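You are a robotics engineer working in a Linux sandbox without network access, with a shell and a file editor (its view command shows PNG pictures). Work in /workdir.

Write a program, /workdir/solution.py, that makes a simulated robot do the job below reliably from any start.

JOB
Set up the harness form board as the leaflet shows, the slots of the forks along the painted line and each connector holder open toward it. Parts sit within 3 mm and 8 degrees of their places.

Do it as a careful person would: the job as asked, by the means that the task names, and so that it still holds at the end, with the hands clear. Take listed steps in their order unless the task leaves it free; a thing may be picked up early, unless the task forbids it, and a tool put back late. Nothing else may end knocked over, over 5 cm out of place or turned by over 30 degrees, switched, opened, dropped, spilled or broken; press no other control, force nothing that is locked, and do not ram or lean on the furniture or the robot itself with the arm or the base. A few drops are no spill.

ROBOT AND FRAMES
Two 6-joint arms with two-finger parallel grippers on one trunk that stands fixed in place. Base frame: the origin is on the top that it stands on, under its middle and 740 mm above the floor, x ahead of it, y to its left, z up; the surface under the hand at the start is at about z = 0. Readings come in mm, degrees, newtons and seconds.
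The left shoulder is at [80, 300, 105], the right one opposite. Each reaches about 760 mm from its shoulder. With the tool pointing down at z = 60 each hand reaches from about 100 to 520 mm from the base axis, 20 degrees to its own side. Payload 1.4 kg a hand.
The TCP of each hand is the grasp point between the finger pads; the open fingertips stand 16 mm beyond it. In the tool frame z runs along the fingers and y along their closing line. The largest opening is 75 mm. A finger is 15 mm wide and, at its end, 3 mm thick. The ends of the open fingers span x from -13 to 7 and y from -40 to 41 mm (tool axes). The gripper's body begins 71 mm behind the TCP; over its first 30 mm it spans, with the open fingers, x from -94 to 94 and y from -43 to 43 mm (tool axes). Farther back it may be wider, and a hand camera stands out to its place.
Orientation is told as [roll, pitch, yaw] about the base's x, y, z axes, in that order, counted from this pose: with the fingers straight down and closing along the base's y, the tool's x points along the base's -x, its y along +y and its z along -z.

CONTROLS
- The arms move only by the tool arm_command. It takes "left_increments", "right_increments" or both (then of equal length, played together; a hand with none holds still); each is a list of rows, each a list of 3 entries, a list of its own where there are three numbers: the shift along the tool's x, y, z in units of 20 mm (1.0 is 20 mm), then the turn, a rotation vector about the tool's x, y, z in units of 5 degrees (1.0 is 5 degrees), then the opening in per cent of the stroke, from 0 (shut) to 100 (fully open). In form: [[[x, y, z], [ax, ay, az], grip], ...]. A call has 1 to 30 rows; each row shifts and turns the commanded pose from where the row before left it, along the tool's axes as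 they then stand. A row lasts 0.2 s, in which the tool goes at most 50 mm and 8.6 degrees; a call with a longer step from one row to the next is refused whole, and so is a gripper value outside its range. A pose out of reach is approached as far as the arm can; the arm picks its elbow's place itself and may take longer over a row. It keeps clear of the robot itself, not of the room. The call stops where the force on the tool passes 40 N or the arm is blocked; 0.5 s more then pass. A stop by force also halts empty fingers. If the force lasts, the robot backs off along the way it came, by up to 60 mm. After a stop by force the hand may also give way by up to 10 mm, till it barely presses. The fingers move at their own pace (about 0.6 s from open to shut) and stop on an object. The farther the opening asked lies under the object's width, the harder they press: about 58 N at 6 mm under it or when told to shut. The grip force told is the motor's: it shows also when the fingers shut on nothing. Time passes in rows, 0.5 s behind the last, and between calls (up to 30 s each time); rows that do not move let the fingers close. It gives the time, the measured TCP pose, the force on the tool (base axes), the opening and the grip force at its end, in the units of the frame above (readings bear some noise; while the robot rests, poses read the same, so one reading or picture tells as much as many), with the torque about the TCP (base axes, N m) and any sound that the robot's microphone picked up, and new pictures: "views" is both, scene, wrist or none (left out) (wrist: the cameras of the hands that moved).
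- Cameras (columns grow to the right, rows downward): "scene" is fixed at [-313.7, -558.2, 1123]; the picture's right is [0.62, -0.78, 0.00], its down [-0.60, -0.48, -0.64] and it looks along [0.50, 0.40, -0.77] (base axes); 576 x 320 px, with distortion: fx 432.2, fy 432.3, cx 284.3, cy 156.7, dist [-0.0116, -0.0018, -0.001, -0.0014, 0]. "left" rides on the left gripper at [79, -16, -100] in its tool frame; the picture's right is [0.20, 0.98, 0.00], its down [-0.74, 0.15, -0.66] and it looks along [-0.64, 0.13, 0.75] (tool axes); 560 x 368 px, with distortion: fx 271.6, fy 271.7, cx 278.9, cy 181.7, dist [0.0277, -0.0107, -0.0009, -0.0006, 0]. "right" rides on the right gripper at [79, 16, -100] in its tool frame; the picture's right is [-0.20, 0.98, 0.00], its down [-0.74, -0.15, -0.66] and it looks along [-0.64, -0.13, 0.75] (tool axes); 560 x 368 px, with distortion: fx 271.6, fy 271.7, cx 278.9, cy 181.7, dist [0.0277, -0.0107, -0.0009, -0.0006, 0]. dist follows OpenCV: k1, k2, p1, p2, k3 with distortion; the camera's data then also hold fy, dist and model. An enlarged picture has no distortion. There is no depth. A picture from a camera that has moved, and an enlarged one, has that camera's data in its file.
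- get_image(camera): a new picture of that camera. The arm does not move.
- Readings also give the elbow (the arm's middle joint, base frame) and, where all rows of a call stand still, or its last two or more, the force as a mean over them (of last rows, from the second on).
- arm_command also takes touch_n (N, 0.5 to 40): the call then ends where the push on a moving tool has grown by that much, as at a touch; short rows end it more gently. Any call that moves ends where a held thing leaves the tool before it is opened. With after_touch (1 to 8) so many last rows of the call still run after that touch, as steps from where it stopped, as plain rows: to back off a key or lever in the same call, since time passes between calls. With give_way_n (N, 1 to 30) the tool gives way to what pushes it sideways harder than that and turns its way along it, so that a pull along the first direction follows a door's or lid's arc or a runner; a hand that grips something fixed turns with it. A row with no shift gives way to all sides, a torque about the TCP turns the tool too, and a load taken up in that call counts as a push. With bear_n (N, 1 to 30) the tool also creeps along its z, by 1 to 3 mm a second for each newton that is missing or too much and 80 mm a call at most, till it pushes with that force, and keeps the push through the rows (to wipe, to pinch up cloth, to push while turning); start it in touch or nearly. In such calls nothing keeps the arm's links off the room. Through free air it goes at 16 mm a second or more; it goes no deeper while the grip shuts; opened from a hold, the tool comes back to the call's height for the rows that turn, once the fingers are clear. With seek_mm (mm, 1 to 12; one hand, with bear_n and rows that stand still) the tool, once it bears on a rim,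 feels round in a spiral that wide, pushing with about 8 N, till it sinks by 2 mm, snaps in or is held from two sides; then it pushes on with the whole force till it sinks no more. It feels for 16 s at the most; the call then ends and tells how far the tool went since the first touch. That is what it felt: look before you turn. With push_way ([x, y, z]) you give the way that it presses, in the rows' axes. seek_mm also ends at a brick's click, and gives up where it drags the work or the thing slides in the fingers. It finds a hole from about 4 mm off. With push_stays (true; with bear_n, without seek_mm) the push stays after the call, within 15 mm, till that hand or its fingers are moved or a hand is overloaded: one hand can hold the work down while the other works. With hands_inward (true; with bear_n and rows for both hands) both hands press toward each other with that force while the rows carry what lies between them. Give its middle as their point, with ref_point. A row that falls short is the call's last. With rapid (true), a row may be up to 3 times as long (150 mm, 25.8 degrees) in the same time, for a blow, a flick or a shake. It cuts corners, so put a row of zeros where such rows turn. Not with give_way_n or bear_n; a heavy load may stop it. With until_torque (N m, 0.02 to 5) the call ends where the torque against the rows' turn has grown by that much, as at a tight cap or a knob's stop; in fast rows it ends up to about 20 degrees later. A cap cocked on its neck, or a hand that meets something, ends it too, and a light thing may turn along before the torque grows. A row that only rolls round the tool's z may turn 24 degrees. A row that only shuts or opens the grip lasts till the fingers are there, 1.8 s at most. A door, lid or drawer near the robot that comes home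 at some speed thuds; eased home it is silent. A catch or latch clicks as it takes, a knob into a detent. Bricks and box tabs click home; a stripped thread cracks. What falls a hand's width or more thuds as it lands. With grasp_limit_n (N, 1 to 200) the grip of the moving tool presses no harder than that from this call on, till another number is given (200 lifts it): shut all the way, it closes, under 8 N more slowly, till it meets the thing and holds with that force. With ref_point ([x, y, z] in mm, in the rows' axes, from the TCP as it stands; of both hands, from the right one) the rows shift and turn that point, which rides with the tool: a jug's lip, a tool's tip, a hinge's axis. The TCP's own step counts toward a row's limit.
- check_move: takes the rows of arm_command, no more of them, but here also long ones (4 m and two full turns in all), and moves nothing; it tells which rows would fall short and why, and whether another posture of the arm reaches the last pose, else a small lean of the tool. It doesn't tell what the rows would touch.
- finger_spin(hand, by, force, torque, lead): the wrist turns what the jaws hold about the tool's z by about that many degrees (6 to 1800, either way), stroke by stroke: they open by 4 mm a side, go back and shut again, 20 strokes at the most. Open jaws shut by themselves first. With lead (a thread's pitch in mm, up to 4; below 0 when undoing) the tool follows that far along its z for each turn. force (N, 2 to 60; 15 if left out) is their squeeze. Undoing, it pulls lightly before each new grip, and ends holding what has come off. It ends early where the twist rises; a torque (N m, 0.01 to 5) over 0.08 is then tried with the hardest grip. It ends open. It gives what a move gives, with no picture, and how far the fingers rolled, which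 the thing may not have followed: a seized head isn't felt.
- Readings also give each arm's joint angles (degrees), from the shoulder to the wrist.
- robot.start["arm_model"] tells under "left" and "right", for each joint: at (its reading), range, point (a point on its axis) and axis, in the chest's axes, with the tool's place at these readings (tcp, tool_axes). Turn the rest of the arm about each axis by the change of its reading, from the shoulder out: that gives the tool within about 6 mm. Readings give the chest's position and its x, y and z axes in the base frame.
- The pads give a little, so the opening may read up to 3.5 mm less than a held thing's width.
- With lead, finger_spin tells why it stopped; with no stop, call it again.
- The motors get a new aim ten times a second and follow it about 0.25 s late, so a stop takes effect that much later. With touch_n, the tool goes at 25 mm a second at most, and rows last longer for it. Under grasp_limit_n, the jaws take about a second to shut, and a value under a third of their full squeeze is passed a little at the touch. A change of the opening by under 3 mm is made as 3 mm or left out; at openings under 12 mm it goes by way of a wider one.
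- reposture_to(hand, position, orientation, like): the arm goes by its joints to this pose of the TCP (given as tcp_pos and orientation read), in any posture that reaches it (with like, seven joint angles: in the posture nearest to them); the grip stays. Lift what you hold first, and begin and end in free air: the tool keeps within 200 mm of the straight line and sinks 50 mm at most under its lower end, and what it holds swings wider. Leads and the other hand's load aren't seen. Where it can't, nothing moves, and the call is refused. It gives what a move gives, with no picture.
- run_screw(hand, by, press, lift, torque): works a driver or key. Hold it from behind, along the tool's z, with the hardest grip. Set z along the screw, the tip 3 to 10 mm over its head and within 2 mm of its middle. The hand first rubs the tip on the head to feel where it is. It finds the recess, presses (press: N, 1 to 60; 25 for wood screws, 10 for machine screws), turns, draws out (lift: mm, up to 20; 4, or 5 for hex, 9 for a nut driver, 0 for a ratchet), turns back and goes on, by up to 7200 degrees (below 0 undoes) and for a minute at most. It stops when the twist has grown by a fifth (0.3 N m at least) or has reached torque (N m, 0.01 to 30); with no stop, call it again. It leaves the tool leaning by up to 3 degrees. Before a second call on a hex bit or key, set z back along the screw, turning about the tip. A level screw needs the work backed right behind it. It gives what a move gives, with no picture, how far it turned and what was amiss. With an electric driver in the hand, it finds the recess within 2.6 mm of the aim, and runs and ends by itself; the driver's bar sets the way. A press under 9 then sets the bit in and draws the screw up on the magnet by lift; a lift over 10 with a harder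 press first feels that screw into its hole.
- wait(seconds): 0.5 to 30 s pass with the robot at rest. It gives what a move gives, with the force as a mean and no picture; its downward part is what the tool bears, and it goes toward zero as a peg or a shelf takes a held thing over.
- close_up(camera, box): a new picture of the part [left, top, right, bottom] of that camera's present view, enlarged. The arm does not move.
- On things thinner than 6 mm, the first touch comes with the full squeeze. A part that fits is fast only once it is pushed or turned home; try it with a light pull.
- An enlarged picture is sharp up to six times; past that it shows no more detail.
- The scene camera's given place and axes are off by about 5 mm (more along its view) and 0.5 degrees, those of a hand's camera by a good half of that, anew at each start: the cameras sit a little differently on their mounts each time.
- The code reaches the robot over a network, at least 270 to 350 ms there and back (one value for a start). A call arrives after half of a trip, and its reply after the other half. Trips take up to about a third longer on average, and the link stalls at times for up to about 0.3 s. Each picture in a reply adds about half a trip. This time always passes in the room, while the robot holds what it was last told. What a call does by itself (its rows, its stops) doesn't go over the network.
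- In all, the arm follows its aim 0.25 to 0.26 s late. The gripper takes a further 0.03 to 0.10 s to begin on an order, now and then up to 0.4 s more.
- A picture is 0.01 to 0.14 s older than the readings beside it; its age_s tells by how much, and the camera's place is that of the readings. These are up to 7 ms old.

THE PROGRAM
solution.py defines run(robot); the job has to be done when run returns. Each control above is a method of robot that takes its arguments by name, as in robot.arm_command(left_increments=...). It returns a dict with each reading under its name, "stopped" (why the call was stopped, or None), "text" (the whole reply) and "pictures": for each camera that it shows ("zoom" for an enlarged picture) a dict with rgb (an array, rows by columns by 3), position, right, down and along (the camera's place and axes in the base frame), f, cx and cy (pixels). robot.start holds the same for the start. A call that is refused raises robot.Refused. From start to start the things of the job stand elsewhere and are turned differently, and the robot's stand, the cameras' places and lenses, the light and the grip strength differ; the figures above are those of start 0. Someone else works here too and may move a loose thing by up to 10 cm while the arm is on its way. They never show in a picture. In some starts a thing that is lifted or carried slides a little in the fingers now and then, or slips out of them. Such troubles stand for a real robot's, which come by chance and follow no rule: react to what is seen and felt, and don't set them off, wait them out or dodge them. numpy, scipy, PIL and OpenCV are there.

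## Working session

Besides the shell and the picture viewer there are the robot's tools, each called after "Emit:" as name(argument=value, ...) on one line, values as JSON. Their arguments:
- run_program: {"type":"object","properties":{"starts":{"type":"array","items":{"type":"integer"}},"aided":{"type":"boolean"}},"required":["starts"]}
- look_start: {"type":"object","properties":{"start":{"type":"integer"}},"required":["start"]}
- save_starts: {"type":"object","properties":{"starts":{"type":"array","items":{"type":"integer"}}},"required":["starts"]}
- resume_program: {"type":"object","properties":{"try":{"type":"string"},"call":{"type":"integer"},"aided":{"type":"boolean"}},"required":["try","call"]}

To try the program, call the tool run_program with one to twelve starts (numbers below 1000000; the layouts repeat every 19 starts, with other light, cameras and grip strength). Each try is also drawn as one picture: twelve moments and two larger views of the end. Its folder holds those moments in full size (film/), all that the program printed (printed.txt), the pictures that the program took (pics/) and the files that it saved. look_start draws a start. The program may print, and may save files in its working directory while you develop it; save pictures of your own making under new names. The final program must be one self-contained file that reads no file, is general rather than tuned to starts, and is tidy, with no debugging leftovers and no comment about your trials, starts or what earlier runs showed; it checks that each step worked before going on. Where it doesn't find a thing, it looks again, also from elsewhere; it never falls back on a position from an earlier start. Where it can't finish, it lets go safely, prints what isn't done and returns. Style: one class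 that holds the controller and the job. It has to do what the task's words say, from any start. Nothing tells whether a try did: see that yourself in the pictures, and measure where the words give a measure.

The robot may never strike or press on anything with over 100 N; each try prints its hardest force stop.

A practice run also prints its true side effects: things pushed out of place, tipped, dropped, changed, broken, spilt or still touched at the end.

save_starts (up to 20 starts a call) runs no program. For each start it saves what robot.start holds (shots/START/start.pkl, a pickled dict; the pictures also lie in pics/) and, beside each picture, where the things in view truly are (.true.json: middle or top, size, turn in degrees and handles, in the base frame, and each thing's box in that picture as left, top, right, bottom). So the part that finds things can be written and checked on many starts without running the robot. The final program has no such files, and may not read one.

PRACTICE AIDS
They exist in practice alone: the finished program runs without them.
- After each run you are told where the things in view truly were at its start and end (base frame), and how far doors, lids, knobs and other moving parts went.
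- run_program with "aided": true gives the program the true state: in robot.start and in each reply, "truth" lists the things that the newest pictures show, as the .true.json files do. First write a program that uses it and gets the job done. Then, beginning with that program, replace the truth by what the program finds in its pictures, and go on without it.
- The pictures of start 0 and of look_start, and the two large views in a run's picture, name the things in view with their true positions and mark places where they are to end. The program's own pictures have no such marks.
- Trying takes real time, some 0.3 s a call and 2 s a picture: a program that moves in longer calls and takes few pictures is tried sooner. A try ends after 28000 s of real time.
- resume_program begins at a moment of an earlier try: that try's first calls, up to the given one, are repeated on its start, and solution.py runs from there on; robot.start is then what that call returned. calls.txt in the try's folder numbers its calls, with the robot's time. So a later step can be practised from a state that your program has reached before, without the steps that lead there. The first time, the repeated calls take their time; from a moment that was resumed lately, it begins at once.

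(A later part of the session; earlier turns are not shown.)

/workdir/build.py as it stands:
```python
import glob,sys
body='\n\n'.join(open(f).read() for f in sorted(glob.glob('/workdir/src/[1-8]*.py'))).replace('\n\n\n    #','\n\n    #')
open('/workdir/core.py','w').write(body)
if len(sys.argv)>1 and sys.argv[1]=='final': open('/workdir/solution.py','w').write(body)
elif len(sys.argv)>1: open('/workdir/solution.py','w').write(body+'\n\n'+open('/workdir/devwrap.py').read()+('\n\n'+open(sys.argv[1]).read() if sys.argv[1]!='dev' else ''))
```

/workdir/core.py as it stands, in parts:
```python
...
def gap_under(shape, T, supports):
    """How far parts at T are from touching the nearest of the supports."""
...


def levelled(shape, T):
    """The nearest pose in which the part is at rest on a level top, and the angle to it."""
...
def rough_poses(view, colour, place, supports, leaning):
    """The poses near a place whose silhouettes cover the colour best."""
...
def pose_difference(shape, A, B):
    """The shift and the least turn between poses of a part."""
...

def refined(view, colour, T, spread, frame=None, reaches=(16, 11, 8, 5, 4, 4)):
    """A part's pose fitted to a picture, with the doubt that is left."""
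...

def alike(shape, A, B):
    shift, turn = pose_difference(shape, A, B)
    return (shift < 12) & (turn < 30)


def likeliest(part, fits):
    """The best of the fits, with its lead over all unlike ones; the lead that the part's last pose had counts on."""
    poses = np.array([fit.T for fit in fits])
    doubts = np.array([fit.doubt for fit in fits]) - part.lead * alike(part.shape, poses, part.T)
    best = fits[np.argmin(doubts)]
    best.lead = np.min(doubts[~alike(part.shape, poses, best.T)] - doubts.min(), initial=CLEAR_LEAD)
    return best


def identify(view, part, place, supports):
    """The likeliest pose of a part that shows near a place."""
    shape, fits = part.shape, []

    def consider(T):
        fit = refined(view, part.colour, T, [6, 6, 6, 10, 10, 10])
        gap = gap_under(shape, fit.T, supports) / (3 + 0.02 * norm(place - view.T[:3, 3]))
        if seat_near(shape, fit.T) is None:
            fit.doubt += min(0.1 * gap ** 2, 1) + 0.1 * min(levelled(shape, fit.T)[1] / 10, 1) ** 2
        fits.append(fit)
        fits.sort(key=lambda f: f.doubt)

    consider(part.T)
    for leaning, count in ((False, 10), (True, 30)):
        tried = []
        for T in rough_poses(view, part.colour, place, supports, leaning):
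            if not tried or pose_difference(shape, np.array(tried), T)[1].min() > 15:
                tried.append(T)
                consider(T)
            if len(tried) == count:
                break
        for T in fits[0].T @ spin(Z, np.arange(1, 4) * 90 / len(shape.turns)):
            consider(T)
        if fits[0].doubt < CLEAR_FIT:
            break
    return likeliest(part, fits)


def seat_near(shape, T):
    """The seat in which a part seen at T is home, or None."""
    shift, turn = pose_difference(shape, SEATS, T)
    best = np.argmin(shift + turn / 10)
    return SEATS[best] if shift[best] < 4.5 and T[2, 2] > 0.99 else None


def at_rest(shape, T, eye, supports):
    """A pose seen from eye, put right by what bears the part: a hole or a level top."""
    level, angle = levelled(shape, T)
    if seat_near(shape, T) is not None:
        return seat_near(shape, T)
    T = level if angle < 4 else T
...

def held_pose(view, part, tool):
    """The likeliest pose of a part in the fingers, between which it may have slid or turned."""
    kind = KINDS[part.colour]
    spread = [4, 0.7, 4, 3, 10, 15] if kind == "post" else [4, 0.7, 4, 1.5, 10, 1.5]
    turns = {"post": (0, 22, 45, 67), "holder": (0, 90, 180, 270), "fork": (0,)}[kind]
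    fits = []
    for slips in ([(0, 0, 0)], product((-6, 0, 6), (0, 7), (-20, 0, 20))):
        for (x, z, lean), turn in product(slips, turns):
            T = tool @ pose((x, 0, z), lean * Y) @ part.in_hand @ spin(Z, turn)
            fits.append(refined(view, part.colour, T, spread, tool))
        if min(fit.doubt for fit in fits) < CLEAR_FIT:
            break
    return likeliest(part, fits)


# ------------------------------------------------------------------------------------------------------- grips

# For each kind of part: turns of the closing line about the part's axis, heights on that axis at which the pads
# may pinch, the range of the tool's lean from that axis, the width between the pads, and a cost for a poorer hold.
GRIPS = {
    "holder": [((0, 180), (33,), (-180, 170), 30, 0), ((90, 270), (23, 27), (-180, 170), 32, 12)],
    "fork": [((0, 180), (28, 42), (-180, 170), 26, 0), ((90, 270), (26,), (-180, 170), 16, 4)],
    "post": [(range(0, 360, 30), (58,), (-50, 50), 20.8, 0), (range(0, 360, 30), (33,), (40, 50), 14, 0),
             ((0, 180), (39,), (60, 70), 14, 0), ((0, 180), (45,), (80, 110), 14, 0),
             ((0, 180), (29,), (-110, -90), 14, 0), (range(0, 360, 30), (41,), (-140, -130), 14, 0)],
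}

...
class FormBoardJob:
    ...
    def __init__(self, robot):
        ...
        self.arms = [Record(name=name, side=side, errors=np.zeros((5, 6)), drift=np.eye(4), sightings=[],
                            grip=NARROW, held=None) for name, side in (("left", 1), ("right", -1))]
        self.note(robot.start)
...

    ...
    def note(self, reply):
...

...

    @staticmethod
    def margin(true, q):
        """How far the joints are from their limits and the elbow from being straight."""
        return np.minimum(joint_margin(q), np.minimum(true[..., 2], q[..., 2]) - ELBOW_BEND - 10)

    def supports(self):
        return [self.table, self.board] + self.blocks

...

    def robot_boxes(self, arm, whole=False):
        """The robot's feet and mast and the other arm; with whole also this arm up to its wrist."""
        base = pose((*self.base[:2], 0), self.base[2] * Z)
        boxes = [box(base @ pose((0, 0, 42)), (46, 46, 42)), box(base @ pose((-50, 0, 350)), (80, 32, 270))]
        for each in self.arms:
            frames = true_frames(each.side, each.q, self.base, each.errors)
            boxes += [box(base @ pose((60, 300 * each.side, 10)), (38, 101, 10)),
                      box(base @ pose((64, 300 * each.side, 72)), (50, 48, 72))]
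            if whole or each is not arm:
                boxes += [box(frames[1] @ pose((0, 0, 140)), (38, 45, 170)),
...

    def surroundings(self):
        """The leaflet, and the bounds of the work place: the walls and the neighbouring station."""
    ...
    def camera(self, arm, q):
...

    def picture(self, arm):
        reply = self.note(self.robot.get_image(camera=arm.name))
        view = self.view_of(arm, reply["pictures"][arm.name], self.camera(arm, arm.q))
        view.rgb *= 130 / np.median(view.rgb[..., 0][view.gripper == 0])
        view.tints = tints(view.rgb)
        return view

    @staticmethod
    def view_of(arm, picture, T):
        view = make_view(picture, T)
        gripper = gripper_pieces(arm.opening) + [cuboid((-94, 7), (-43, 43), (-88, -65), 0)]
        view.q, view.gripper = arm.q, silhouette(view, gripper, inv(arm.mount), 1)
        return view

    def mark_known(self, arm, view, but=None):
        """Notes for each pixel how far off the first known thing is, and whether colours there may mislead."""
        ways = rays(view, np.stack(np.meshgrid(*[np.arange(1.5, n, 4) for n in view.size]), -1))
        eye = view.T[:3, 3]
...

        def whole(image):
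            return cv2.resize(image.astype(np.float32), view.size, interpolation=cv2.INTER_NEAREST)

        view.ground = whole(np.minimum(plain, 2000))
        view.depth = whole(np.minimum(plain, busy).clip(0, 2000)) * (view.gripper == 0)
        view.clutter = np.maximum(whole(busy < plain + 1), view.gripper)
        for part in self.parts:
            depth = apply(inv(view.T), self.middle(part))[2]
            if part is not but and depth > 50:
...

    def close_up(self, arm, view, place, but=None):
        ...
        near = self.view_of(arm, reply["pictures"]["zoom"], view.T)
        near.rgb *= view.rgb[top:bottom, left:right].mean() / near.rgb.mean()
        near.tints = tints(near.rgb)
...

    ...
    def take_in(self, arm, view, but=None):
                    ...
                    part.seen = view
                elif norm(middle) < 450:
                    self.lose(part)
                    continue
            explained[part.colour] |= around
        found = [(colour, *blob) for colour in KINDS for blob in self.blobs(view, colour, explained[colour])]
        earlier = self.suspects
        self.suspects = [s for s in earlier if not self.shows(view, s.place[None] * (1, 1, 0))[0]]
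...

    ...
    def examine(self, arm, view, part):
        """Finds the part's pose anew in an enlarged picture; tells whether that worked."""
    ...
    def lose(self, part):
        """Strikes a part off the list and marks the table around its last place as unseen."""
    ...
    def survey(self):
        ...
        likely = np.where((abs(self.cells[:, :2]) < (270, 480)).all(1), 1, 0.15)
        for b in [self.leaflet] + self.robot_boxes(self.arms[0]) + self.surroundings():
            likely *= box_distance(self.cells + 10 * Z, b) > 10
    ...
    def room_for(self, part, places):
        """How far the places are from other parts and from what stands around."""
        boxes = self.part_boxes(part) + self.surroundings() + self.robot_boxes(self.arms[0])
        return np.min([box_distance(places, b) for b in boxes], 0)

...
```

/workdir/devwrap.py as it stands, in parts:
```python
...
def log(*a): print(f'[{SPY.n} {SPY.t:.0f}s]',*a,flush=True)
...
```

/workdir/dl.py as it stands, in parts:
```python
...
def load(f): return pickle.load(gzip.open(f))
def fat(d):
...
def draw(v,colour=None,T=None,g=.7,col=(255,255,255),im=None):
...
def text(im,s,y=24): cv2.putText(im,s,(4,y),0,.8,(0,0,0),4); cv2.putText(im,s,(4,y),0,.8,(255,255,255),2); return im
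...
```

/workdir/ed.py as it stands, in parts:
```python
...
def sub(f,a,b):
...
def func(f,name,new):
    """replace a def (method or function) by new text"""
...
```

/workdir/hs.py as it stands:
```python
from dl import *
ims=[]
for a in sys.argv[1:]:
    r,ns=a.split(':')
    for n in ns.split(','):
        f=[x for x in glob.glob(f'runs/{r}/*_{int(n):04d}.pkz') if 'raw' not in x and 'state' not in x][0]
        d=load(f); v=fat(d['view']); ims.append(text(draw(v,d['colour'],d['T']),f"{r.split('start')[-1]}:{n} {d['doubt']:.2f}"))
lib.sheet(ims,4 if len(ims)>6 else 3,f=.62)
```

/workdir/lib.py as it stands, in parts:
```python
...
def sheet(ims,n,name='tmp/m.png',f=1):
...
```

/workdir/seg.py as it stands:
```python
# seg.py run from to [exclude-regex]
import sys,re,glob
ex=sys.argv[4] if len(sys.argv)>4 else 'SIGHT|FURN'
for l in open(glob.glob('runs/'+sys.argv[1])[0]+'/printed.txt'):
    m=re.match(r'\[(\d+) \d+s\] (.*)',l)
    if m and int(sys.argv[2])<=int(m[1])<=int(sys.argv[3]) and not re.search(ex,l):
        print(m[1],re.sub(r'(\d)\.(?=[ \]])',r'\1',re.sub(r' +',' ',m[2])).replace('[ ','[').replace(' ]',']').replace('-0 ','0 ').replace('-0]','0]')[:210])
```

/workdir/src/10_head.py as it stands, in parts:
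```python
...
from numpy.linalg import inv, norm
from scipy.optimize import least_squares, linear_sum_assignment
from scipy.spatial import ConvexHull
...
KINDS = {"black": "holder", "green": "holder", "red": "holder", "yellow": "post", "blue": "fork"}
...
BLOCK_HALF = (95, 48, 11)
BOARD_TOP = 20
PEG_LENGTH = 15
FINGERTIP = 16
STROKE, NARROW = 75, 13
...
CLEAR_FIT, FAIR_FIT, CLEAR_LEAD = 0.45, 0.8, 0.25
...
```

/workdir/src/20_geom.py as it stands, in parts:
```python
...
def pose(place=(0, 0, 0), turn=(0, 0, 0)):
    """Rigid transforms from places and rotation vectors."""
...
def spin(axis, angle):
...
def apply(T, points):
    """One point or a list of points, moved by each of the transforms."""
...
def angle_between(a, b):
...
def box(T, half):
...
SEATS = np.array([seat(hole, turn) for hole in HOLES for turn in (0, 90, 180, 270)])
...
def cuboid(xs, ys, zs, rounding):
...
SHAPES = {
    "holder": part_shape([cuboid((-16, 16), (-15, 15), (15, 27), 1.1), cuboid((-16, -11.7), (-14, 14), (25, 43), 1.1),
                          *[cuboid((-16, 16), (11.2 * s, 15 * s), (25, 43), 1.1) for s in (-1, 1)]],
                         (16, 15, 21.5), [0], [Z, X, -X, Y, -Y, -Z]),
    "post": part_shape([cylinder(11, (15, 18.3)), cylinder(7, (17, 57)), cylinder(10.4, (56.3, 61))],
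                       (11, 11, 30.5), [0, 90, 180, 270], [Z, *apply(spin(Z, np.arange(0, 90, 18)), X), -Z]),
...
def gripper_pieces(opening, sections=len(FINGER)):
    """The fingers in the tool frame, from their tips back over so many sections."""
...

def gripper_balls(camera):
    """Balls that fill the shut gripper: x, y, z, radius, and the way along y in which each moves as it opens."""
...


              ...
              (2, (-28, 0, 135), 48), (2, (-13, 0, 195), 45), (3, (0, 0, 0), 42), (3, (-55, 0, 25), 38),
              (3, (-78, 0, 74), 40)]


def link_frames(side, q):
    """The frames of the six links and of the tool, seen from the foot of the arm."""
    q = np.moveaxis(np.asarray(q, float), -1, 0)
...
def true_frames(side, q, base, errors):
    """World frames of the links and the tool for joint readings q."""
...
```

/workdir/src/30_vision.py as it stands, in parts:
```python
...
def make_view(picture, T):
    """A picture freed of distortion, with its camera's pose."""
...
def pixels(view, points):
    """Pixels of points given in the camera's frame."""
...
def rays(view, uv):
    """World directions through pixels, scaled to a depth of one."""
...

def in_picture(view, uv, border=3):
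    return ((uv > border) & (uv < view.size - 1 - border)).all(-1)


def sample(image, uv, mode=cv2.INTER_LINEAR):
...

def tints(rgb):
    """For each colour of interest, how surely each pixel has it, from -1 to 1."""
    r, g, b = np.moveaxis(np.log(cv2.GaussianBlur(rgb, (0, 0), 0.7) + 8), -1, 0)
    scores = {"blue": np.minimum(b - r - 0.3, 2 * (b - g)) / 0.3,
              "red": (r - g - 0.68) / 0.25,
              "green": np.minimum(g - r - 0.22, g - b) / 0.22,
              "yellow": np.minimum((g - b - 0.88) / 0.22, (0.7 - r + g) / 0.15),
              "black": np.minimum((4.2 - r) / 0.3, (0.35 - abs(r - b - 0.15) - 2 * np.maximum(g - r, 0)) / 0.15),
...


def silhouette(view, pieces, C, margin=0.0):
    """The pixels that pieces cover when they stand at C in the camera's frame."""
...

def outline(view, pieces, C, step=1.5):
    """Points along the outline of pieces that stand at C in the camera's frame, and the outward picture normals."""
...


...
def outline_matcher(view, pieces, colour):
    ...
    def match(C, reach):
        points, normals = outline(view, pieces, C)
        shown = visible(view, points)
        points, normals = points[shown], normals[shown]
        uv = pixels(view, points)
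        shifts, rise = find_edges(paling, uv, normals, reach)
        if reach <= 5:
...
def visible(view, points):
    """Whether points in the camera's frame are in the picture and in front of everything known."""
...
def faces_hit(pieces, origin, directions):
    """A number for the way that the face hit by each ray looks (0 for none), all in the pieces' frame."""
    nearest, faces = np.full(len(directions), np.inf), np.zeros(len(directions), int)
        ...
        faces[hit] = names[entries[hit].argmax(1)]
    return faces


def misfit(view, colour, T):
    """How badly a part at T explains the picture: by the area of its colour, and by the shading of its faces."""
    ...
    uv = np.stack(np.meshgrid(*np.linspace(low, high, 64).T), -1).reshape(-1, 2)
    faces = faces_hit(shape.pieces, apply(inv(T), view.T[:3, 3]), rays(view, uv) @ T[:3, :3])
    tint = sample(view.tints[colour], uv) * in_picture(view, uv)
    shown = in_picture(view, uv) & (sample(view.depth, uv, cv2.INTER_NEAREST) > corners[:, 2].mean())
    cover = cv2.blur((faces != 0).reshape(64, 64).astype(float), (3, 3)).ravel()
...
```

View /workdir/tmp/m.png

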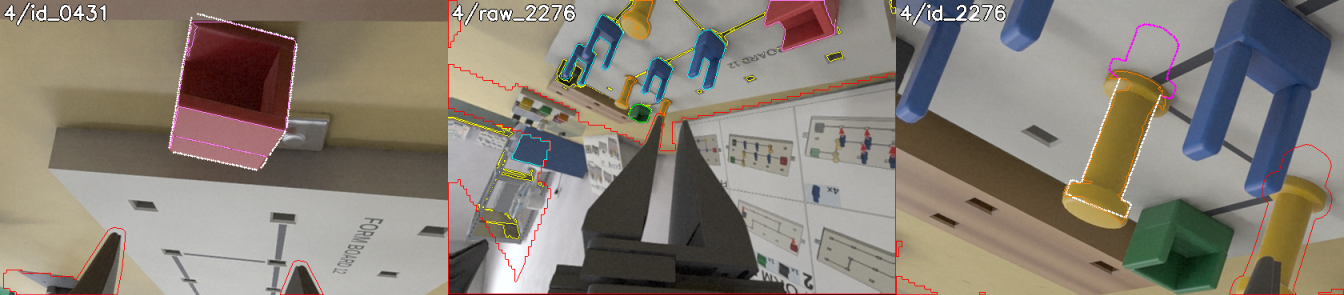

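```bash
cd /workdir && cat > e4.py <<'E'
from ed import *
sub(V,'''def tints(rgb):
    """For each colour of interest, how surely each pixel has it, from -1 to 1."""
    r, g, b = np.moveaxis(np.log(cv2.GaussianBlur(rgb, (0, 0), 0.7) + 8), -1, 0)
''','''def log_channels(rgb):
    return np.moveaxis(np.log(cv2.GaussianBlur(rgb, (0, 0), 0.7) + 8), -1, 0)


def tints(rgb):
    """For each colour of interest, how surely each pixel has it, from -1 to 1."""
    r, g, b = log_channels(rgb)
''')
sub(V,'(g - b - 0.88) / 0.22','(g - b - 0.84) / 0.2')
sub(V,'''def outline(view''','''def with_faded_shades(view, colour, T):
    """The view, with those shades counted to a colour that show inside a part at T but not around it."""
    shape, C = SHAPES[KINDS[colour]], inv(view.T) @ T
    inside, near, around = [silhouette(view, shape.pieces, C, margin) > view.gripper for margin in (0, 3, 10)]
    r, g, b = log_channels(view.rgb)
    shades = np.ravel_multi_index(np.int32([(g - 2) / 0.15, (r - g + 1) / 0.07, (g - b + 1) / 0.09]), (32,) * 3, "clip")
    own, other = [gaussian_filter(np.bincount(shades[mask], minlength=32 ** 3).reshape((32,) * 3) / (mask.sum() + 1), 0.6)
                  for mask in (inside & (view.depth > apply(C, shape.middle)[2]), around & ~near)]
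    faded = np.clip(np.log((own + 1e-9) / (other + 1e-4)) - 1, -1, 1).astype(np.float32).ravel()[shades]
    return Record(**{**vars(view), "tints": {colour: np.maximum(view.tints[colour], np.where(near, faded, -1))}})


def outline(view''')
sub(H,'from scipy.optimize','from scipy.ndimage import gaussian_filter\nfrom scipy.optimize')
func(P,'alike','''
def alike(shape, A, B):
    shift, turn = pose_difference(shape, A, B)
    return (shift < 12) & (turn < 15)
''')
sub(P,'- part.lead * alike(','- max(part.lead, 0.04) * alike(')
func(P,'identify','''
def identify(view, part, place, supports):
    """The likeliest pose of a part that shows near a place."""
    shape, fits = part.shape, []

    def consider(T, picture=view):
        fit = refined(picture, part.colour, T, [4, 4, 4, 6, 6, 8])
        gap = gap_under(shape, fit.T, supports) / (1.5 + 0.01 * norm(place - view.T[:3, 3]))
        fit.doubt += min(0.1 * gap ** 2, 1) * (not in_hole(fit.T)) + 0.1 * min(levelled(shape, fit.T)[1] / 10, 1) ** 2
        fits.append(fit)
        fits.sort(key=lambda f: f.doubt)

    def quarter_turns(T):
        return T @ spin(Z, np.arange(4) * 90 / len(shape.turns))

    seats = SEATS[norm(apply(SEATS, shape.middle) - place, axis=1) < 25]
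    for T in [part.T, *seats[:4 // len(shape.turns)]]:
        consider(T)
    for leaning, count in ((False, 10), (True, 30)):
        tried = []
        for T in rough_poses(view, part.colour, place, supports, leaning):
            if not tried or pose_difference(shape, np.array(tried), T)[1].min() > 15:
                tried.append(T)
                consider(T)
            if len(tried) == count:
                break
        for T in quarter_turns(fits[0].T):
            consider(T)
        for guess in (fits[0].T, part.T) if fits[0].doubt > CLEAR_FIT else ():
            faded = with_faded_shades(view, part.colour, guess)
            for T in quarter_turns(guess):
                consider(T, faded)
        if fits[0].doubt < CLEAR_FIT:
            break
    return likeliest(part, fits)


def in_hole(T):
    """Whether the peg of a part at T is well inside one of the board's holes."""
    return T[2, 2] > 0.98 and norm((SEATS[:, :3, 3] + 2 * Z - T[:3, 3]) / (5, 5, 8), axis=1).min() < 1
''')
func(P,'held_pose','''
def held_pose(view, part, tool):
    """The likeliest pose of a part in the fingers, between which it may have slid or turned."""
    kind = KINDS[part.colour]
    frame = tool @ spin(Y, np.degrees(np.arctan2(part.in_hand[0, 2], part.in_hand[2, 2])))
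    spread = [1, 0.4, 1, 1.2, 2, 8] if kind == "post" else [1, 0.3, 1, 0.3, 1.2, 0.3]
    turns = spin(Z, np.array({"post": (0, 22, 45, 67), "holder": (0, 90, 180, 270), "fork": (0,)}[kind]))
    fits = []

    def consider(guess, picture=view):
        for T in guess @ turns:
            fit = refined(picture, part.colour, T, spread, frame)
            fit.doubt += 0.01 * angle_between(fit.T[:3, 2], frame[:3, 2])
            fits.append(fit)
        fits.sort(key=lambda f: f.doubt)

    expected = tool @ part.in_hand
    consider(expected, with_faded_shades(view, part.colour, expected))
    for slips in ([], product((-6, 0, 6), (0, 7), (-18, 0, 18))):
        for x, z, lean in slips:
            consider(tool @ pose((x, 0, z), lean * Y) @ part.in_hand)
        consider(fits[0].T, with_faded_shades(view, part.colour, fits[0].T))
        if fits[0].doubt < CLEAR_FIT:
            break
    return likeliest(part, fits)
''')
func(J,'picture','''
    def picture(self, arm):
        """A new view from the arm's camera, brought to one brightness and to one colour of the table."""
        reply = self.note(self.robot.get_image(camera=arm.name))
        view = self.view_of(arm, reply["pictures"][arm.name], self.camera(arm, arm.q))
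        view.rgb *= 130 / np.median(view.rgb[..., 0][view.gripper == 0])
        table = tints(view.rgb)["table"] > -0.9
        if table.mean() > 0.1:
            arm.casts.append(np.median(view.rgb[table] / (view.rgb[table][:, :1] + 1e-3), 0) / TABLE_COLOUR)
        view.rgb /= np.median(arm.casts or [1], 0)
        view.tints = tints(view.rgb)
        return view
''')
sub(J,'near.rgb *= view.rgb[top:bottom, left:right].mean() / near.rgb.mean()','near.rgb *= np.divide(cv2.mean(view.rgb[top:bottom, left:right])[:3], cv2.mean(near.rgb)[:3])')
sub(J,'grip=NARROW, held=None) for','casts=[], grip=NARROW, held=None) for')
sub(H,'BOARD_TOP = 20\n','BOARD_TOP = 20\nTABLE_COLOUR = (1, 0.835, 0.475)\n')
sub(J,'''                elif norm(middle) < 450:
                    self.lose(part)
                    continue
''','''                elif norm(middle) < 450:
                    if not self.examine(arm, view, part):
                        self.lose(part)
                        continue
                    around = silhouette(view, part.shape.pieces, inv(view.T) @ part.T, 5)
''')
sub(J,'''    def robot_boxes(self, arm, whole=False):
        """The robot's feet and mast and the other arm; with whole also this arm up to its wrist."""
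        base = pose((*self.base[:2], 0), self.base[2] * Z)
        boxes = [box(base @ pose((0, 0, 42)), (46, 46, 42)), box(base @ pose((-50, 0, 350)), (80, 32, 270))]
        for each in self.arms:
            frames = true_frames(each.side, each.q, self.base, each.errors)
            boxes += [box(base @ pose((60, 300 * each.side, 10)), (38, 101, 10)),
                      box(base @ pose((64, 300 * each.side, 72)), (50, 48, 72))]
''','''    def trunk_boxes(self):
        """The robot's mast and the feet of its arms."""
        base = pose((*self.base[:2], 0), self.base[2] * Z)
        return [box(base @ pose(middle), half) for middle, half in TRUNK]

    def robot_boxes(self, arm, whole=False):
        """The robot's trunk and the other arm; with whole also this arm up to its wrist."""
        boxes = self.trunk_boxes()
        for each in self.arms:
            frames = true_frames(each.side, each.q, self.base, each.errors)
''')
sub(G,'''             (3, (-78, 0, 74), 40)]
''','''             (3, (-78, 0, 74), 40)]
# Boxes around the mast and the feet of the arms: middle in the robot's base frame, half size.
TRUNK = [((0, 0, 42), (46, 46, 42)), ((-50, 0, 350), (80, 32, 270)), ((60, 300, 10), (38, 101, 10)),
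         ((60, -300, 10), (38, 101, 10)), ((64, 300, 72), (50, 48, 72)), ((64, -300, 72), (50, 48, 72))]
''')
sub(K,'self.surroundings() + self.robot_boxes(self.arms[0])','self.surroundings() + self.trunk_boxes()')
sub(J,'[self.leaflet] + self.robot_boxes(self.arms[0]) + self.surroundings()','self.trunk_boxes() + self.surroundings()')
E
python e4.py && python build.py dev && cat > t8.py <<'E'
# t8.py <runglob> held|id : refit dumps, compare with truth
from dl import *
from multiprocessing import Pool
cv2.setNumThreads(1)
def err(d,T):
    t=d['truth']; sh=SHAPES[KINDS[d['colour']]]
    if t is None: return np.zeros(5)
    p=360/len(sh.turns); yaw=np.degrees(np.arctan2(T[1,0],T[0,0])); m=apply(T,sh.middle)
    return np.r_[m-t['w']+.5*Z,angle_between(T[:3,2],Z)-t['tilt'],((yaw-t['wyaw']+p/2)%p-p/2)*(t['tilt']<30)*(not(d['colour']=='yellow' and 33<t['w'][2]<50))]
def one(f):
    d=load(f); v=fat(d['view']); sh=SHAPES[KINDS[d['colour']]]
    part=Record(colour=d['colour'],shape=sh,T=d['T0'],lead=d['lead0'],in_hand=d.get('in_hand')); t0=time.time()
    r=held_pose(v,part,d['tool']) if 'tool' in d else identify(v,part,d['place'],d['supports'])
    return f,d['colour'],d['doubt'],err(d,d['T']),r,err(d,r.T),time.time()-t0
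if __name__=='__main__':
    R=Pool(2).map(one,sorted(glob.glob(f'runs/{sys.argv[1]}/{sys.argv[2]}_*'))); ims=[]
    for f,c,d0,e0,r,e,t in R:
        if r.doubt>.65 or norm(e[:3])>(4 if sys.argv[2]=='held' else 7) or abs(e[3])>4 or abs(e[4])>8:
            print(f[10:-4],c,f'{d0:.2f}->{r.doubt:.2f} lead {r.lead:.2f}',np.array(r.terms),e.round(1)); ims.append(text(draw(fat(load(f)['view']),c,r.T),f[14:-4]))
    for k,dk in((3,lambda x:x[2]),(5,lambda x:x[4].doubt)): print(len(R),'fail',sum(dk(x)>.8 for x in R),'unclear',sum(dk(x)>.45 for x in R),'p50/p90',*np.percentile([abs(x[k]) for x in R],[50,90],axis=0))
    print('time',np.mean([x[-1] for x in R]))
    if ims: lib.sheet(ims[:20],5,f=.5)
E
OMP_NUM_THREADS=1 python t8.py '015*' held | tail -40
```

```text
tart0/held_0102 black 0.44->0.63 lead 0.25 [0.07 0.75 0.17] [ 0.5 -0.9  3.2 -4.4  0.4]
tart0/held_0357 blue 0.49->0.86 lead 0.25 [0.02 0.43 0.58] [-0.2  0.6 -6.5 -2.5 -0.2]
tart4/held_0145 green 0.21->0.26 lead 0.25 [0.   0.84 0.24] [  5.4  -0.3  -4.5 -20.1  -0. ]
tart4/held_0153 green 0.16->0.18 lead 0.25 [0.   0.93 0.23] [ 5.6 -0.2 -4.  -9.6  0.1]
tart4/held_0158 green 0.16->0.18 lead 0.25 [0.   0.93 0.24] [  5.7  -0.1  -3.1 -20.1   0.1]
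tart4/held_0167 green 0.16->0.16 lead 0.25 [0.   0.95 0.24] [ 4.6  0.2 -2.2  2.9  0. ]
tart4/held_0172 green 0.14->0.15 lead 0.25 [0.   0.95 0.2 ] [  2.5  -0.5  -0.7 -11.4   0.5]
tart4/held_0179 green 0.16->0.15 lead 0.25 [0.   0.95 0.22] [ 2.1 -1.  -0.1 10.3  0.7]
tart4/held_0185 green 0.17->0.19 lead 0.25 [0.   0.93 0.3 ] [ -0.3   3.   -0.7 -11.1   0.4]
tart4/held_0529 yellow 1.91->0.21 lead 0.00 [0.   0.9  0.22] [-1.3 -0.5  0.2  0.4 30.8]
tart4/held_0541 yellow 1.84->0.16 lead 0.04 [0.   0.95 0.22] [-1.1 -0.7  0.1  1.5 30.1]
tart4/held_0586 yellow 0.40->0.27 lead 0.09 [0.   0.93 0.49] [-2.1 -0.6  1.1 -0.4  9.3]
tart4/held_0625 yellow 1.31->0.22 lead 0.15 [0.   0.89 0.21] [-1.4  2.8 15.2  0.7  0. ]
tart4/held_0647 yellow 1.15->0.30 lead 0.04 [0.   0.82 0.23] [-0.3 -0.3 -0.4 -0.4 13.1]
tart4/held_0657 yellow 1.06->0.27 lead 0.11 [0.   0.85 0.2 ] [-0.7  0.1 -0.6 -0.2  9.5]
tart4/held_0662 yellow 1.09->0.27 lead 0.10 [0.   0.85 0.21] [-1.  -0.2  0.  -0.9  9.8]
tart4/held_0674 yellow 1.00->0.37 lead 0.06 [0.   0.78 0.26] [ 0.7 -2.5 14.9 -2.1  9.9]
tart4/held_0681 yellow 0.92->0.44 lead 0.11 [0.   0.73 0.24] [-0.8 -0.5 -1.  -1.9 11.7]
tart4/held_0749 yellow 0.37->0.66 lead 0.04 [0.05 0.97 0.99] [ -2.9   6.7  -1.2 -15.6 -27.8]
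tart4/held_0776 yellow 0.80->0.35 lead 0.04 [0.   1.   0.83] [ -0.2  -0.1   0.2  -0.6 -42.6]
tart4/held_0780 yellow 0.84->0.40 lead 0.04 [0.01 1.   0.83] [ -0.6   0.1  -0.1  -0.7 -17.6]
tart4/held_0786 yellow 1.05->1.19 lead 0.04 [0.13 0.63 0.73] [ 0.7 -1.9 -4.4  5.3 -0. ]
tart4/held_0825 yellow 0.87->0.42 lead 0.04 [0.   0.86 0.63] [-2.1  0.  -5.2 -0.1 24.2]
tart4/held_0832 yellow 1.05->1.11 lead 0.04 [0.09 0.43 0.38] [-4.8  5.3 -5.7  7.6  0. ]
tart4/held_0837 yellow 0.85->0.36 lead 0.04 [0.   0.89 0.59] [-2.7  0.7 -6.3  1.7 27.3]
tart4/held_0846 yellow 1.08->1.36 lead 0.01 [0.15 0.43 0.39] [ -6.3   6.8 -11.    2.7  25.5]
tart4/held_0851 yellow 0.90->1.02 lead 0.04 [0.04 0.47 0.8 ] [-2.5  0.2 -7.7 -0.7 24.5]
tart4/held_0858 yellow 0.95->1.30 lead 0.00 [0.08 0.6  1.  ] [-12.2  17.1  -4.6  20.1 -40.3]
tart4/held_0959 yellow 0.69->0.97 lead 0.00 [0.11 0.89 1.  ] [ -2.4   8.7  -4.7 -16.9 -30.3]
tart4/held_0963 yellow 0.89->0.41 lead 0.05 [0.   0.88 0.7 ] [-2.9  1.2 -7.7 -1.3 -3.9]
tart4/held_0968 yellow 0.99->0.44 lead 0.05 [0.   0.83 0.66] [-3.6  1.7 -7.6 -2.1 -0. ]
tart4/held_2208 blue 0.84->0.84 lead 0.25 [0.03 0.41 0.34] [ 0.1 -1.9 -6.9 -3.2 -0.1]
tart4/held_2214 blue 0.79->0.87 lead 0.25 [0.04 0.42 0.35] [-0.3 -1.8 -7.3 -0.6 -0.8]
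tart4/held_2219 blue 0.85->0.47 lead 0.25 [0.   0.65 0.26] [-1.  -1.4 -3.9 -0.8 -0.1]
tart4/held_2224 blue 0.78->0.56 lead 0.25 [0.   0.58 0.3 ] [-0.6 -1.7 -3.9  0.3  0.2]
322 fail 40 unclear 79 p50/p90 [1.81 0.55 1.02 0.3  0.  ] [3.01 1.22 3.59 2.55 1.08]
322 fail 9 unclear 26 p50/p90 [1.63 0.51 0.96 0.29 0.  ] [2.88 1.11 1.89 1.56 0.75]
time 0.10482940836722807
```

```bash
cd /workdir && cat > e5.py <<'E'
from ed import *
sub(V,'''    """A number for the way that the face hit by each ray looks (0 for none), all in the pieces' frame."""''','''    """For rays in the pieces' frame, a number for the face that each one hits (0 for none), and its range."""''')
sub(V,'''    return faces

''','''    return faces, nearest

''')
sub(V,'rays(view, uv) @ T[:3, :3])\n','rays(view, uv) @ T[:3, :3])[0]\n')
sub(V,'margin) > view.gripper for margin in (0, 3, 10)]','margin) > 0 for margin in (0, 3, 10)]')
sub(V,'''        shown = visible(view, points)
''','''        shown = visible(view, points)
        if colour == "black":
            shown &= sample(view.gripper, pixels(view, points)) == 0
''')
sub(G,'''def gripper_balls(camera):''','''def gripper_depth(view, mount, opening):
    """The pixels that the gripper covers in a view of its camera, and its depth there."""
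    pieces = gripper_pieces(opening) + [cuboid((-94, 7), (-43, 43), (-88, -65), 0)]
    ways = rays(view, coarse_grid(view)) @ (view.T @ inv(mount))[:3, :3]
    depth = faces_hit(pieces, mount[:3, 3], ways.reshape(-1, 3))[1].reshape(ways.shape[:2])
    return silhouette(view, pieces, inv(mount), 1), full_size(view, np.minimum(depth, 2000))


def gripper_balls(camera):''')
import re
s=open(G).read(); i=s.index('def gripper_depth'); j=s.index('def gripper_balls'); g=s[i:j]; open(G,'w').write(s[:i]+s[j:])
sub(V,'def misfit(',g+'def misfit(')
sub(V,'def in_picture(','''def coarse_grid(view):
    return np.stack(np.meshgrid(*[np.arange(1.5, n, 4) for n in view.size]), -1)


def full_size(view, coarse):
    return cv2.resize(coarse.astype(np.float32), view.size, interpolation=cv2.INTER_NEAREST)


def in_picture(''')
func(J,'view_of','''
    @staticmethod
    def view_of(arm, picture, T):
        view = make_view(picture, T)
        view.q, (view.gripper, view.gripper_depth) = arm.q, gripper_depth(view, arm.mount, arm.opening)
        return view
''')
sub(J,'ways = rays(view, np.stack(np.meshgrid(*[np.arange(1.5, n, 4) for n in view.size]), -1))','ways = rays(view, coarse_grid(view))')
sub(J,'''
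        def whole(image):
            return cv2.resize(image.astype(np.float32), view.size, interpolation=cv2.INTER_NEAREST)

        view.ground = whole(np.minimum(plain, 2000))
        view.depth = whole(np.minimum(plain, busy).clip(0, 2000)) * (view.gripper == 0)
        view.clutter = np.maximum(whole(busy < plain + 1), view.gripper)
''','''        view.ground = full_size(view, np.minimum(plain, 2000))
        view.depth = np.minimum(full_size(view, np.minimum(plain, busy).clip(0, 2000)), view.gripper_depth)
        view.clutter = np.maximum(full_size(view, busy < plain + 1), view.gripper)
''')
sub(V,'''    faces = faces_hit(shape.pieces, apply(inv(T), view.T[:3, 3]), rays(view, uv) @ T[:3, :3])[0]
''','''    faces, depth = faces_hit(shape.pieces, apply(inv(T), view.T[:3, 3]), rays(view, uv) @ T[:3, :3])
    depth = np.where(faces != 0, depth, corners[:, 2].mean())
''')
sub(V,'cv2.INTER_NEAREST) > corners[:, 2].mean())','cv2.INTER_NEAREST) > depth)')
sub('t8.py',"    part=Record(","""    if '015_' in f and 'tool' in d:
        w={'holder':30 if abs(d['in_hand'][1,1])>.7 else 32,'fork':26 if abs(d['in_hand'][1,1])>.7 else 16,'post':20.8 if apply(inv(d['in_hand']),5*Z)[2]>50 else 14}[KINDS[d['colour']]]
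        v.depth=np.where(v.gripper>0,np.minimum(gripper_depth(v,inv(d['tool'])@v.T,w-1)[1],v.ground),v.depth)
    part=Record(""")
E
python e5.py && python build.py dev && OMP_NUM_THREADS=1 python t8.py '015*' held | grep -v green | cut -c6- | tail -30;  python seg.py 015_start4 612 642 'SIGHT|FURN|PLAN|HELD|glide True'
```

```text
/held_0552 yellow 1.73->0.19 lead 0.02 [0.   0.94 0.23] [ -1.1   0.3   0.8   1.  -43. ]
/held_0582 yellow 0.74->0.36 lead 0.00 [0.   0.84 0.47] [ -1.4  -0.6   1.    0.9 -36.6]
/held_0625 yellow 1.31->0.36 lead 0.04 [0.01 0.75 0.2 ] [-1.4  2.7 15.1  0.6  0. ]
/held_0647 yellow 1.15->0.32 lead 0.07 [0.01 0.81 0.23] [-0.3 -0.3 -0.4 -0.7 12.7]
/held_0657 yellow 1.06->0.27 lead 0.08 [0.   0.85 0.2 ] [-0.7  0.1 -0.6 -0.7 11.5]
/held_0662 yellow 1.09->0.27 lead 0.11 [0.   0.86 0.21] [-1.  -0.2 -0.  -1.1 11.9]
/held_0674 yellow 1.00->0.32 lead 0.09 [0.   0.84 0.25] [ 0.6 -2.4 15.  -2.4 11.7]
/held_0681 yellow 0.92->0.42 lead 0.06 [0.01 0.75 0.23] [-0.9 -0.4 -0.9 -2.  11.9]
/held_0749 yellow 0.37->0.59 lead 0.09 [0.04 1.   0.99] [ -3.    6.6  -1.  -15.3 -27.4]
/held_0776 yellow 0.80->0.53 lead 0.00 [0.01 0.86 0.83] [ -0.3  -0.1   0.2  -0.5 -42.4]
/held_0780 yellow 0.84->0.56 lead 0.04 [0.02 0.91 0.88] [ -0.6   0.1  -0.1  -0.6 -17.4]
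/held_0786 yellow 1.05->1.32 lead 0.04 [0.16 0.65 0.81] [ 1.2 -2.1 -4.4  6.  -0. ]
/held_0825 yellow 0.87->0.60 lead 0.00 [0.01 0.73 0.67] [ -2.   -0.1  -5.2   0.1 -43.3]
/held_0832 yellow 1.05->1.25 lead 0.04 [0.1  0.39 0.56] [-4.7  4.9 -6.   6.9  0. ]
/held_0837 yellow 0.85->0.61 lead 0.01 [0.02 0.71 0.63] [-2.8  0.6 -6.4  1.7 28.1]
/held_0846 yellow 1.08->0.75 lead 0.03 [0.02 0.61 0.25] [ -3.7   2.1 -14.8   3.7 -37.6]
/held_0851 yellow 0.90->1.00 lead 0.03 [0.04 0.39 0.56] [-4.6  1.1 -7.1 -2.  30.4]
/held_0858 yellow 0.95->1.18 lead 0.00 [0.08 0.73 1.  ] [-12.7  16.8  -3.9  21.1  11.9]
/held_0959 yellow 0.69->1.01 lead 0.02 [0.1  0.81 1.  ] [ -2.3   8.6  -4.7 -17.2 -29.9]
/held_0963 yellow 0.89->0.68 lead 0.03 [0.02 0.7  0.75] [-3.   1.2 -7.6 -1.3 -3.6]
/held_0968 yellow 0.99->0.68 lead 0.05 [0.02 0.7  0.71] [-3.6  1.7 -7.6 -2.3 -0. ]
/held_2197 blue 0.78->1.19 lead 0.25 [0.14 0.45 0.26] [ 0.5 -0.7  0.4 -0.3 -0. ]
/held_2203 blue 0.62->0.74 lead 0.25 [0.06 0.58 0.19] [-0.3 -0.5  0.9 -0.8 -0.1]
/held_2208 blue 0.84->1.06 lead 0.25 [0.11 0.56 0.42] [  1.9  -1.9 -15.7  -3.2  -0. ]
/held_2214 blue 0.79->0.93 lead 0.25 [0.05 0.41 0.3 ] [ 0.3 -1.8 -7.2  0.1 -0.8]
/held_2219 blue 0.85->0.93 lead 0.25 [0.08 0.53 0.39] [  1.9  -1.4 -13.   -2.5  -0.2]
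/held_2224 blue 0.78->0.87 lead 0.25 [0.05 0.45 0.25] [ 0.7 -1.5 -3.8  0.6  0.3]
ail 40 unclear 79 p50/p90 [1.81 0.55 1.02 0.3  0.  ] [3.01 1.22 3.59 2.55 1.08]
ail 10 unclear 43 p50/p90 [1.64 0.53 0.93 0.25 0.  ] [2.92 1.1  1.89 1.96 0.78]
0.15257603337305672
617 REPLY ["stopped in row 3 (left hand): the force on the tool changed by as much as was asked; the commanded pose now lies on the row's line, as far along as the tool got"]
617 glide False miss [-0.3 0.2 20.2] [-0.1 -0.1 -0.1] F [-5.3 8.2 -2.4] op 19.9 {'touch_n': 10}
618 REPLY ['the left tool went since the first touch: [0.7, 0.4, -0.1]']
620 INSERT False ['left']
628 REPLY ["stopped in row 3 (left hand): the force on the tool changed by as much as was asked; the commanded pose now lies on the row's line, as far along as the tool got"]
628 glide False miss [0.6 -0.5 20.8] [-0.3 -0.4 -0.1] F [-2.6 4.2 -2.1] op 19.9 {'touch_n': 10}
629 REPLY ['the left tool went since the first touch: [0.5, -0.1, -0.1]']
631 INSERT False ['left']
639 REPLY ["stopped in row 4 (left hand): the force on the tool changed by as much as was asked; the commanded pose now lies on the row's line, as far along as the tool got"]
639 glide False miss [0.2 -1 18.6] [-0.1 0 0] F [-4.4 6.9 -3.8] op 19.9 {'touch_n': 10}
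640 REPLY ['the left tool went since the first touch: [0.6, 0.3, -0.1]']
642 INSERT False ['left']
```

View /workdir/tmp/m.png

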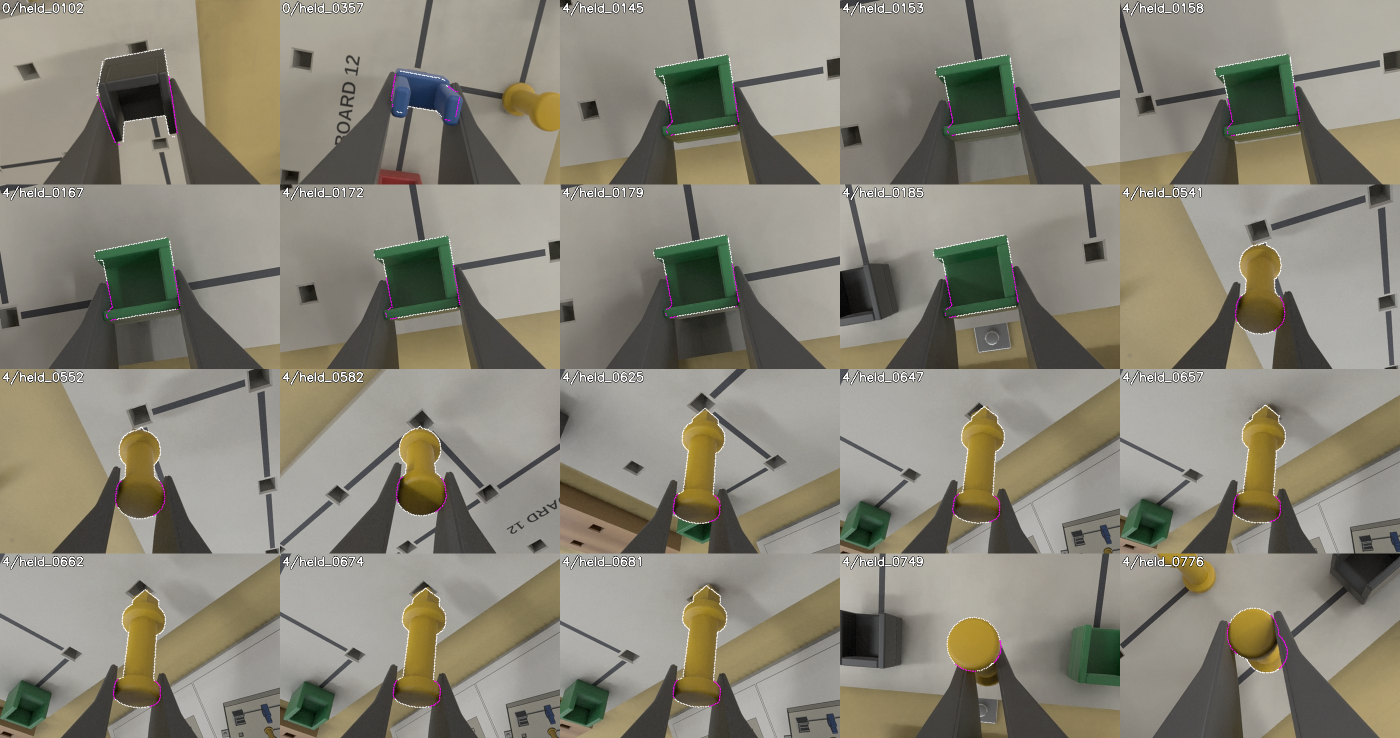

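```bash
cd /workdir && python seg.py 015_start4 612 620 'SIGHT|FURN|PLAN'; grep -n -m3 -A0 '^61[678]' runs/015_start4/calls.txt | cut -c1-200; python - <<'E'
from dl import *
for n in (529,536,541,547,552,562,571,577,582,586,612,620,625,631,636,642,647,657,662,669,674,681,710,715,963,968):
    d=load(f'runs/015_start4/held_{n:04d}.pkz'); t=d['truth']; print(n,t['w'].round(1),round((t['wyaw']+45)%90-45,1),t['tilt'],end=' | ')
E
```

```text
612 HELD yellow change [-1.2 0.5 1 1.8 -0.8 -4.2] doubt 1.34 lead 0.09 [0.18 0.56 0.41] 0.9s yellow at [-6.3 -76.1 70.1] tilt 2.1 yaw -94.5 | err [-0.7 0.3 0.1] dtilt 1.1 dyaw 8.5
613 glide True miss [-0.1 0.3 1.7] [0.1 -0.1 -0.1] F [-0.1 0.6 1.7] op 19.9 
614 glide True miss [1.5 -0.5 -0.1] [0 0 0] F [0.6 -2.3 2.8] op 19.9 
615 glide True miss [0.5 0.4 -2.5] [0.1 0.1 0] F [7 -11.2 4.3] op 19.9 
616 glide True miss [0 0.5 -1.6] [0 0 0] F [5.4 -9 1.6] op 19.9 
617 REPLY ["stopped in row 3 (left hand): the force on the tool changed by as much as was asked; the commanded pose now lies on the row's line, as far along as the tool got"]
617 glide False miss [-0.3 0.2 20.2] [-0.1 -0.1 -0.1] F [-5.3 8.2 -2.4] op 19.9 {'touch_n': 10}
618 REPLY ['the left tool went since the first touch: [0.7, 0.4, -0.1]']
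620 HELD yellow change [7.8 5.8 -6.2 0.2 -14 65] doubt 1.29 lead 0.01 [0.11 0.37 0.54] 0.9s yellow at [2.4 -81.5 39.4] tilt 14.4 yaw -22.9 up [0.2 -0.14 0.97] | err [2.1 -3.8 -8.6] dtilt 13.4 dyaw -11.9
620 INSERT False ['left']
616:616 1208.5 s arm_command
617:617 1209.8 s arm_command
618:618 1227.5 s arm_command
529 [-69.6  77.2  68. ] -29.0 1 | 536 [-68.5  79.1  49. ] -29.0 1 | 541 [-68.8  74.2  64. ] -29.0 1 | 547 [-68.5  79.1  49. ] -29.0 1 | 552 [-69.8  74.2  66. ] -29.0 2 | 562 [-67.5  80.1  49. ] -28.0 3 | 571 [-68.6  78.1  67. ] 38.0 1 | 577 [-68.6  78.1  49. ] 37.0 1 | 582 [-67.7  76.1  62. ] 38.0 0 | 586 [-68.5  80.1  67. ] -7.0 1 | 612 [ -5.6 -76.4  70. ] -13.0 1 | 620 [  0.3 -77.7  48. ] -11.0 1 | 625 [  0.4 -76.7  50. ] -12.0 1 | 631 [  0.3 -77.7  48. ] -11.0 1 | 636 [ -0.5 -74.6  67. ] -13.0 2 | 642 [  1.3 -77.7  48. ] -12.0 1 | 647 [66.9  8.  62. ] -12.0 4 | 657 [68.7  2.9 51. ] -12.0 1 | 662 [68.9  6.9 65. ] -11.0 5 | 669 [69.6  1.8 50. ] -11.0 2 | 674 [65.   9.1 51. ] -11.0 8 | 681 [69.7  3.8 51. ] -10.0 4 | 710 [  0.3 -77.7  62. ] 0.0 2 | 715 [  0.3 -77.7  36. ] 0.0 0 | 963 [72.4 74.8 71. ] 5.0 2 | 968 [72.5 76.8 46. ] 4.0 4 | 
```

```bash
cd /workdir
cat > t9.py <<'E'
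from t8 import *
ims=[]
for f in ['015_start4/held_0612','015_start4/held_0662','015_start4/held_0710','015_start0/held_0209']+[x[5:-4] for x in sorted(glob.glob('runs/015_start4/id_*')) if (d:=load(x))['colour']=='yellow' and abs(d['T'][2,2])<.3][:8:2]:
    f=f'runs/{f}.pkz'; d=load(f); v=fat(d['view']); r=one(f); T=r[4].T
    u=pixels(v,apply(inv(v.T)@T,8*Z)); k=3; 
    M=np.array([[k,0,170-k*u[0]],[0,k,170-k*u[1]]]); im=cv2.warpAffine(draw(v,g=.8),M,(340,340),flags=cv2.INTER_CUBIC)
    p,n=outline(v,SHAPES['post'].pieces,inv(v.T)@T,1.0)
    for x in pixels(v,p): cv2.circle(im,tuple((16*(k*(x-u)+170)).astype(int)),20,(255,0,0),-1,shift=4)
    ims.append(text(im,f'{r[5][4]:.0f}'))
lib.sheet(ims,4,f=1)
E
python t9.py
```

```text
(no output)
```

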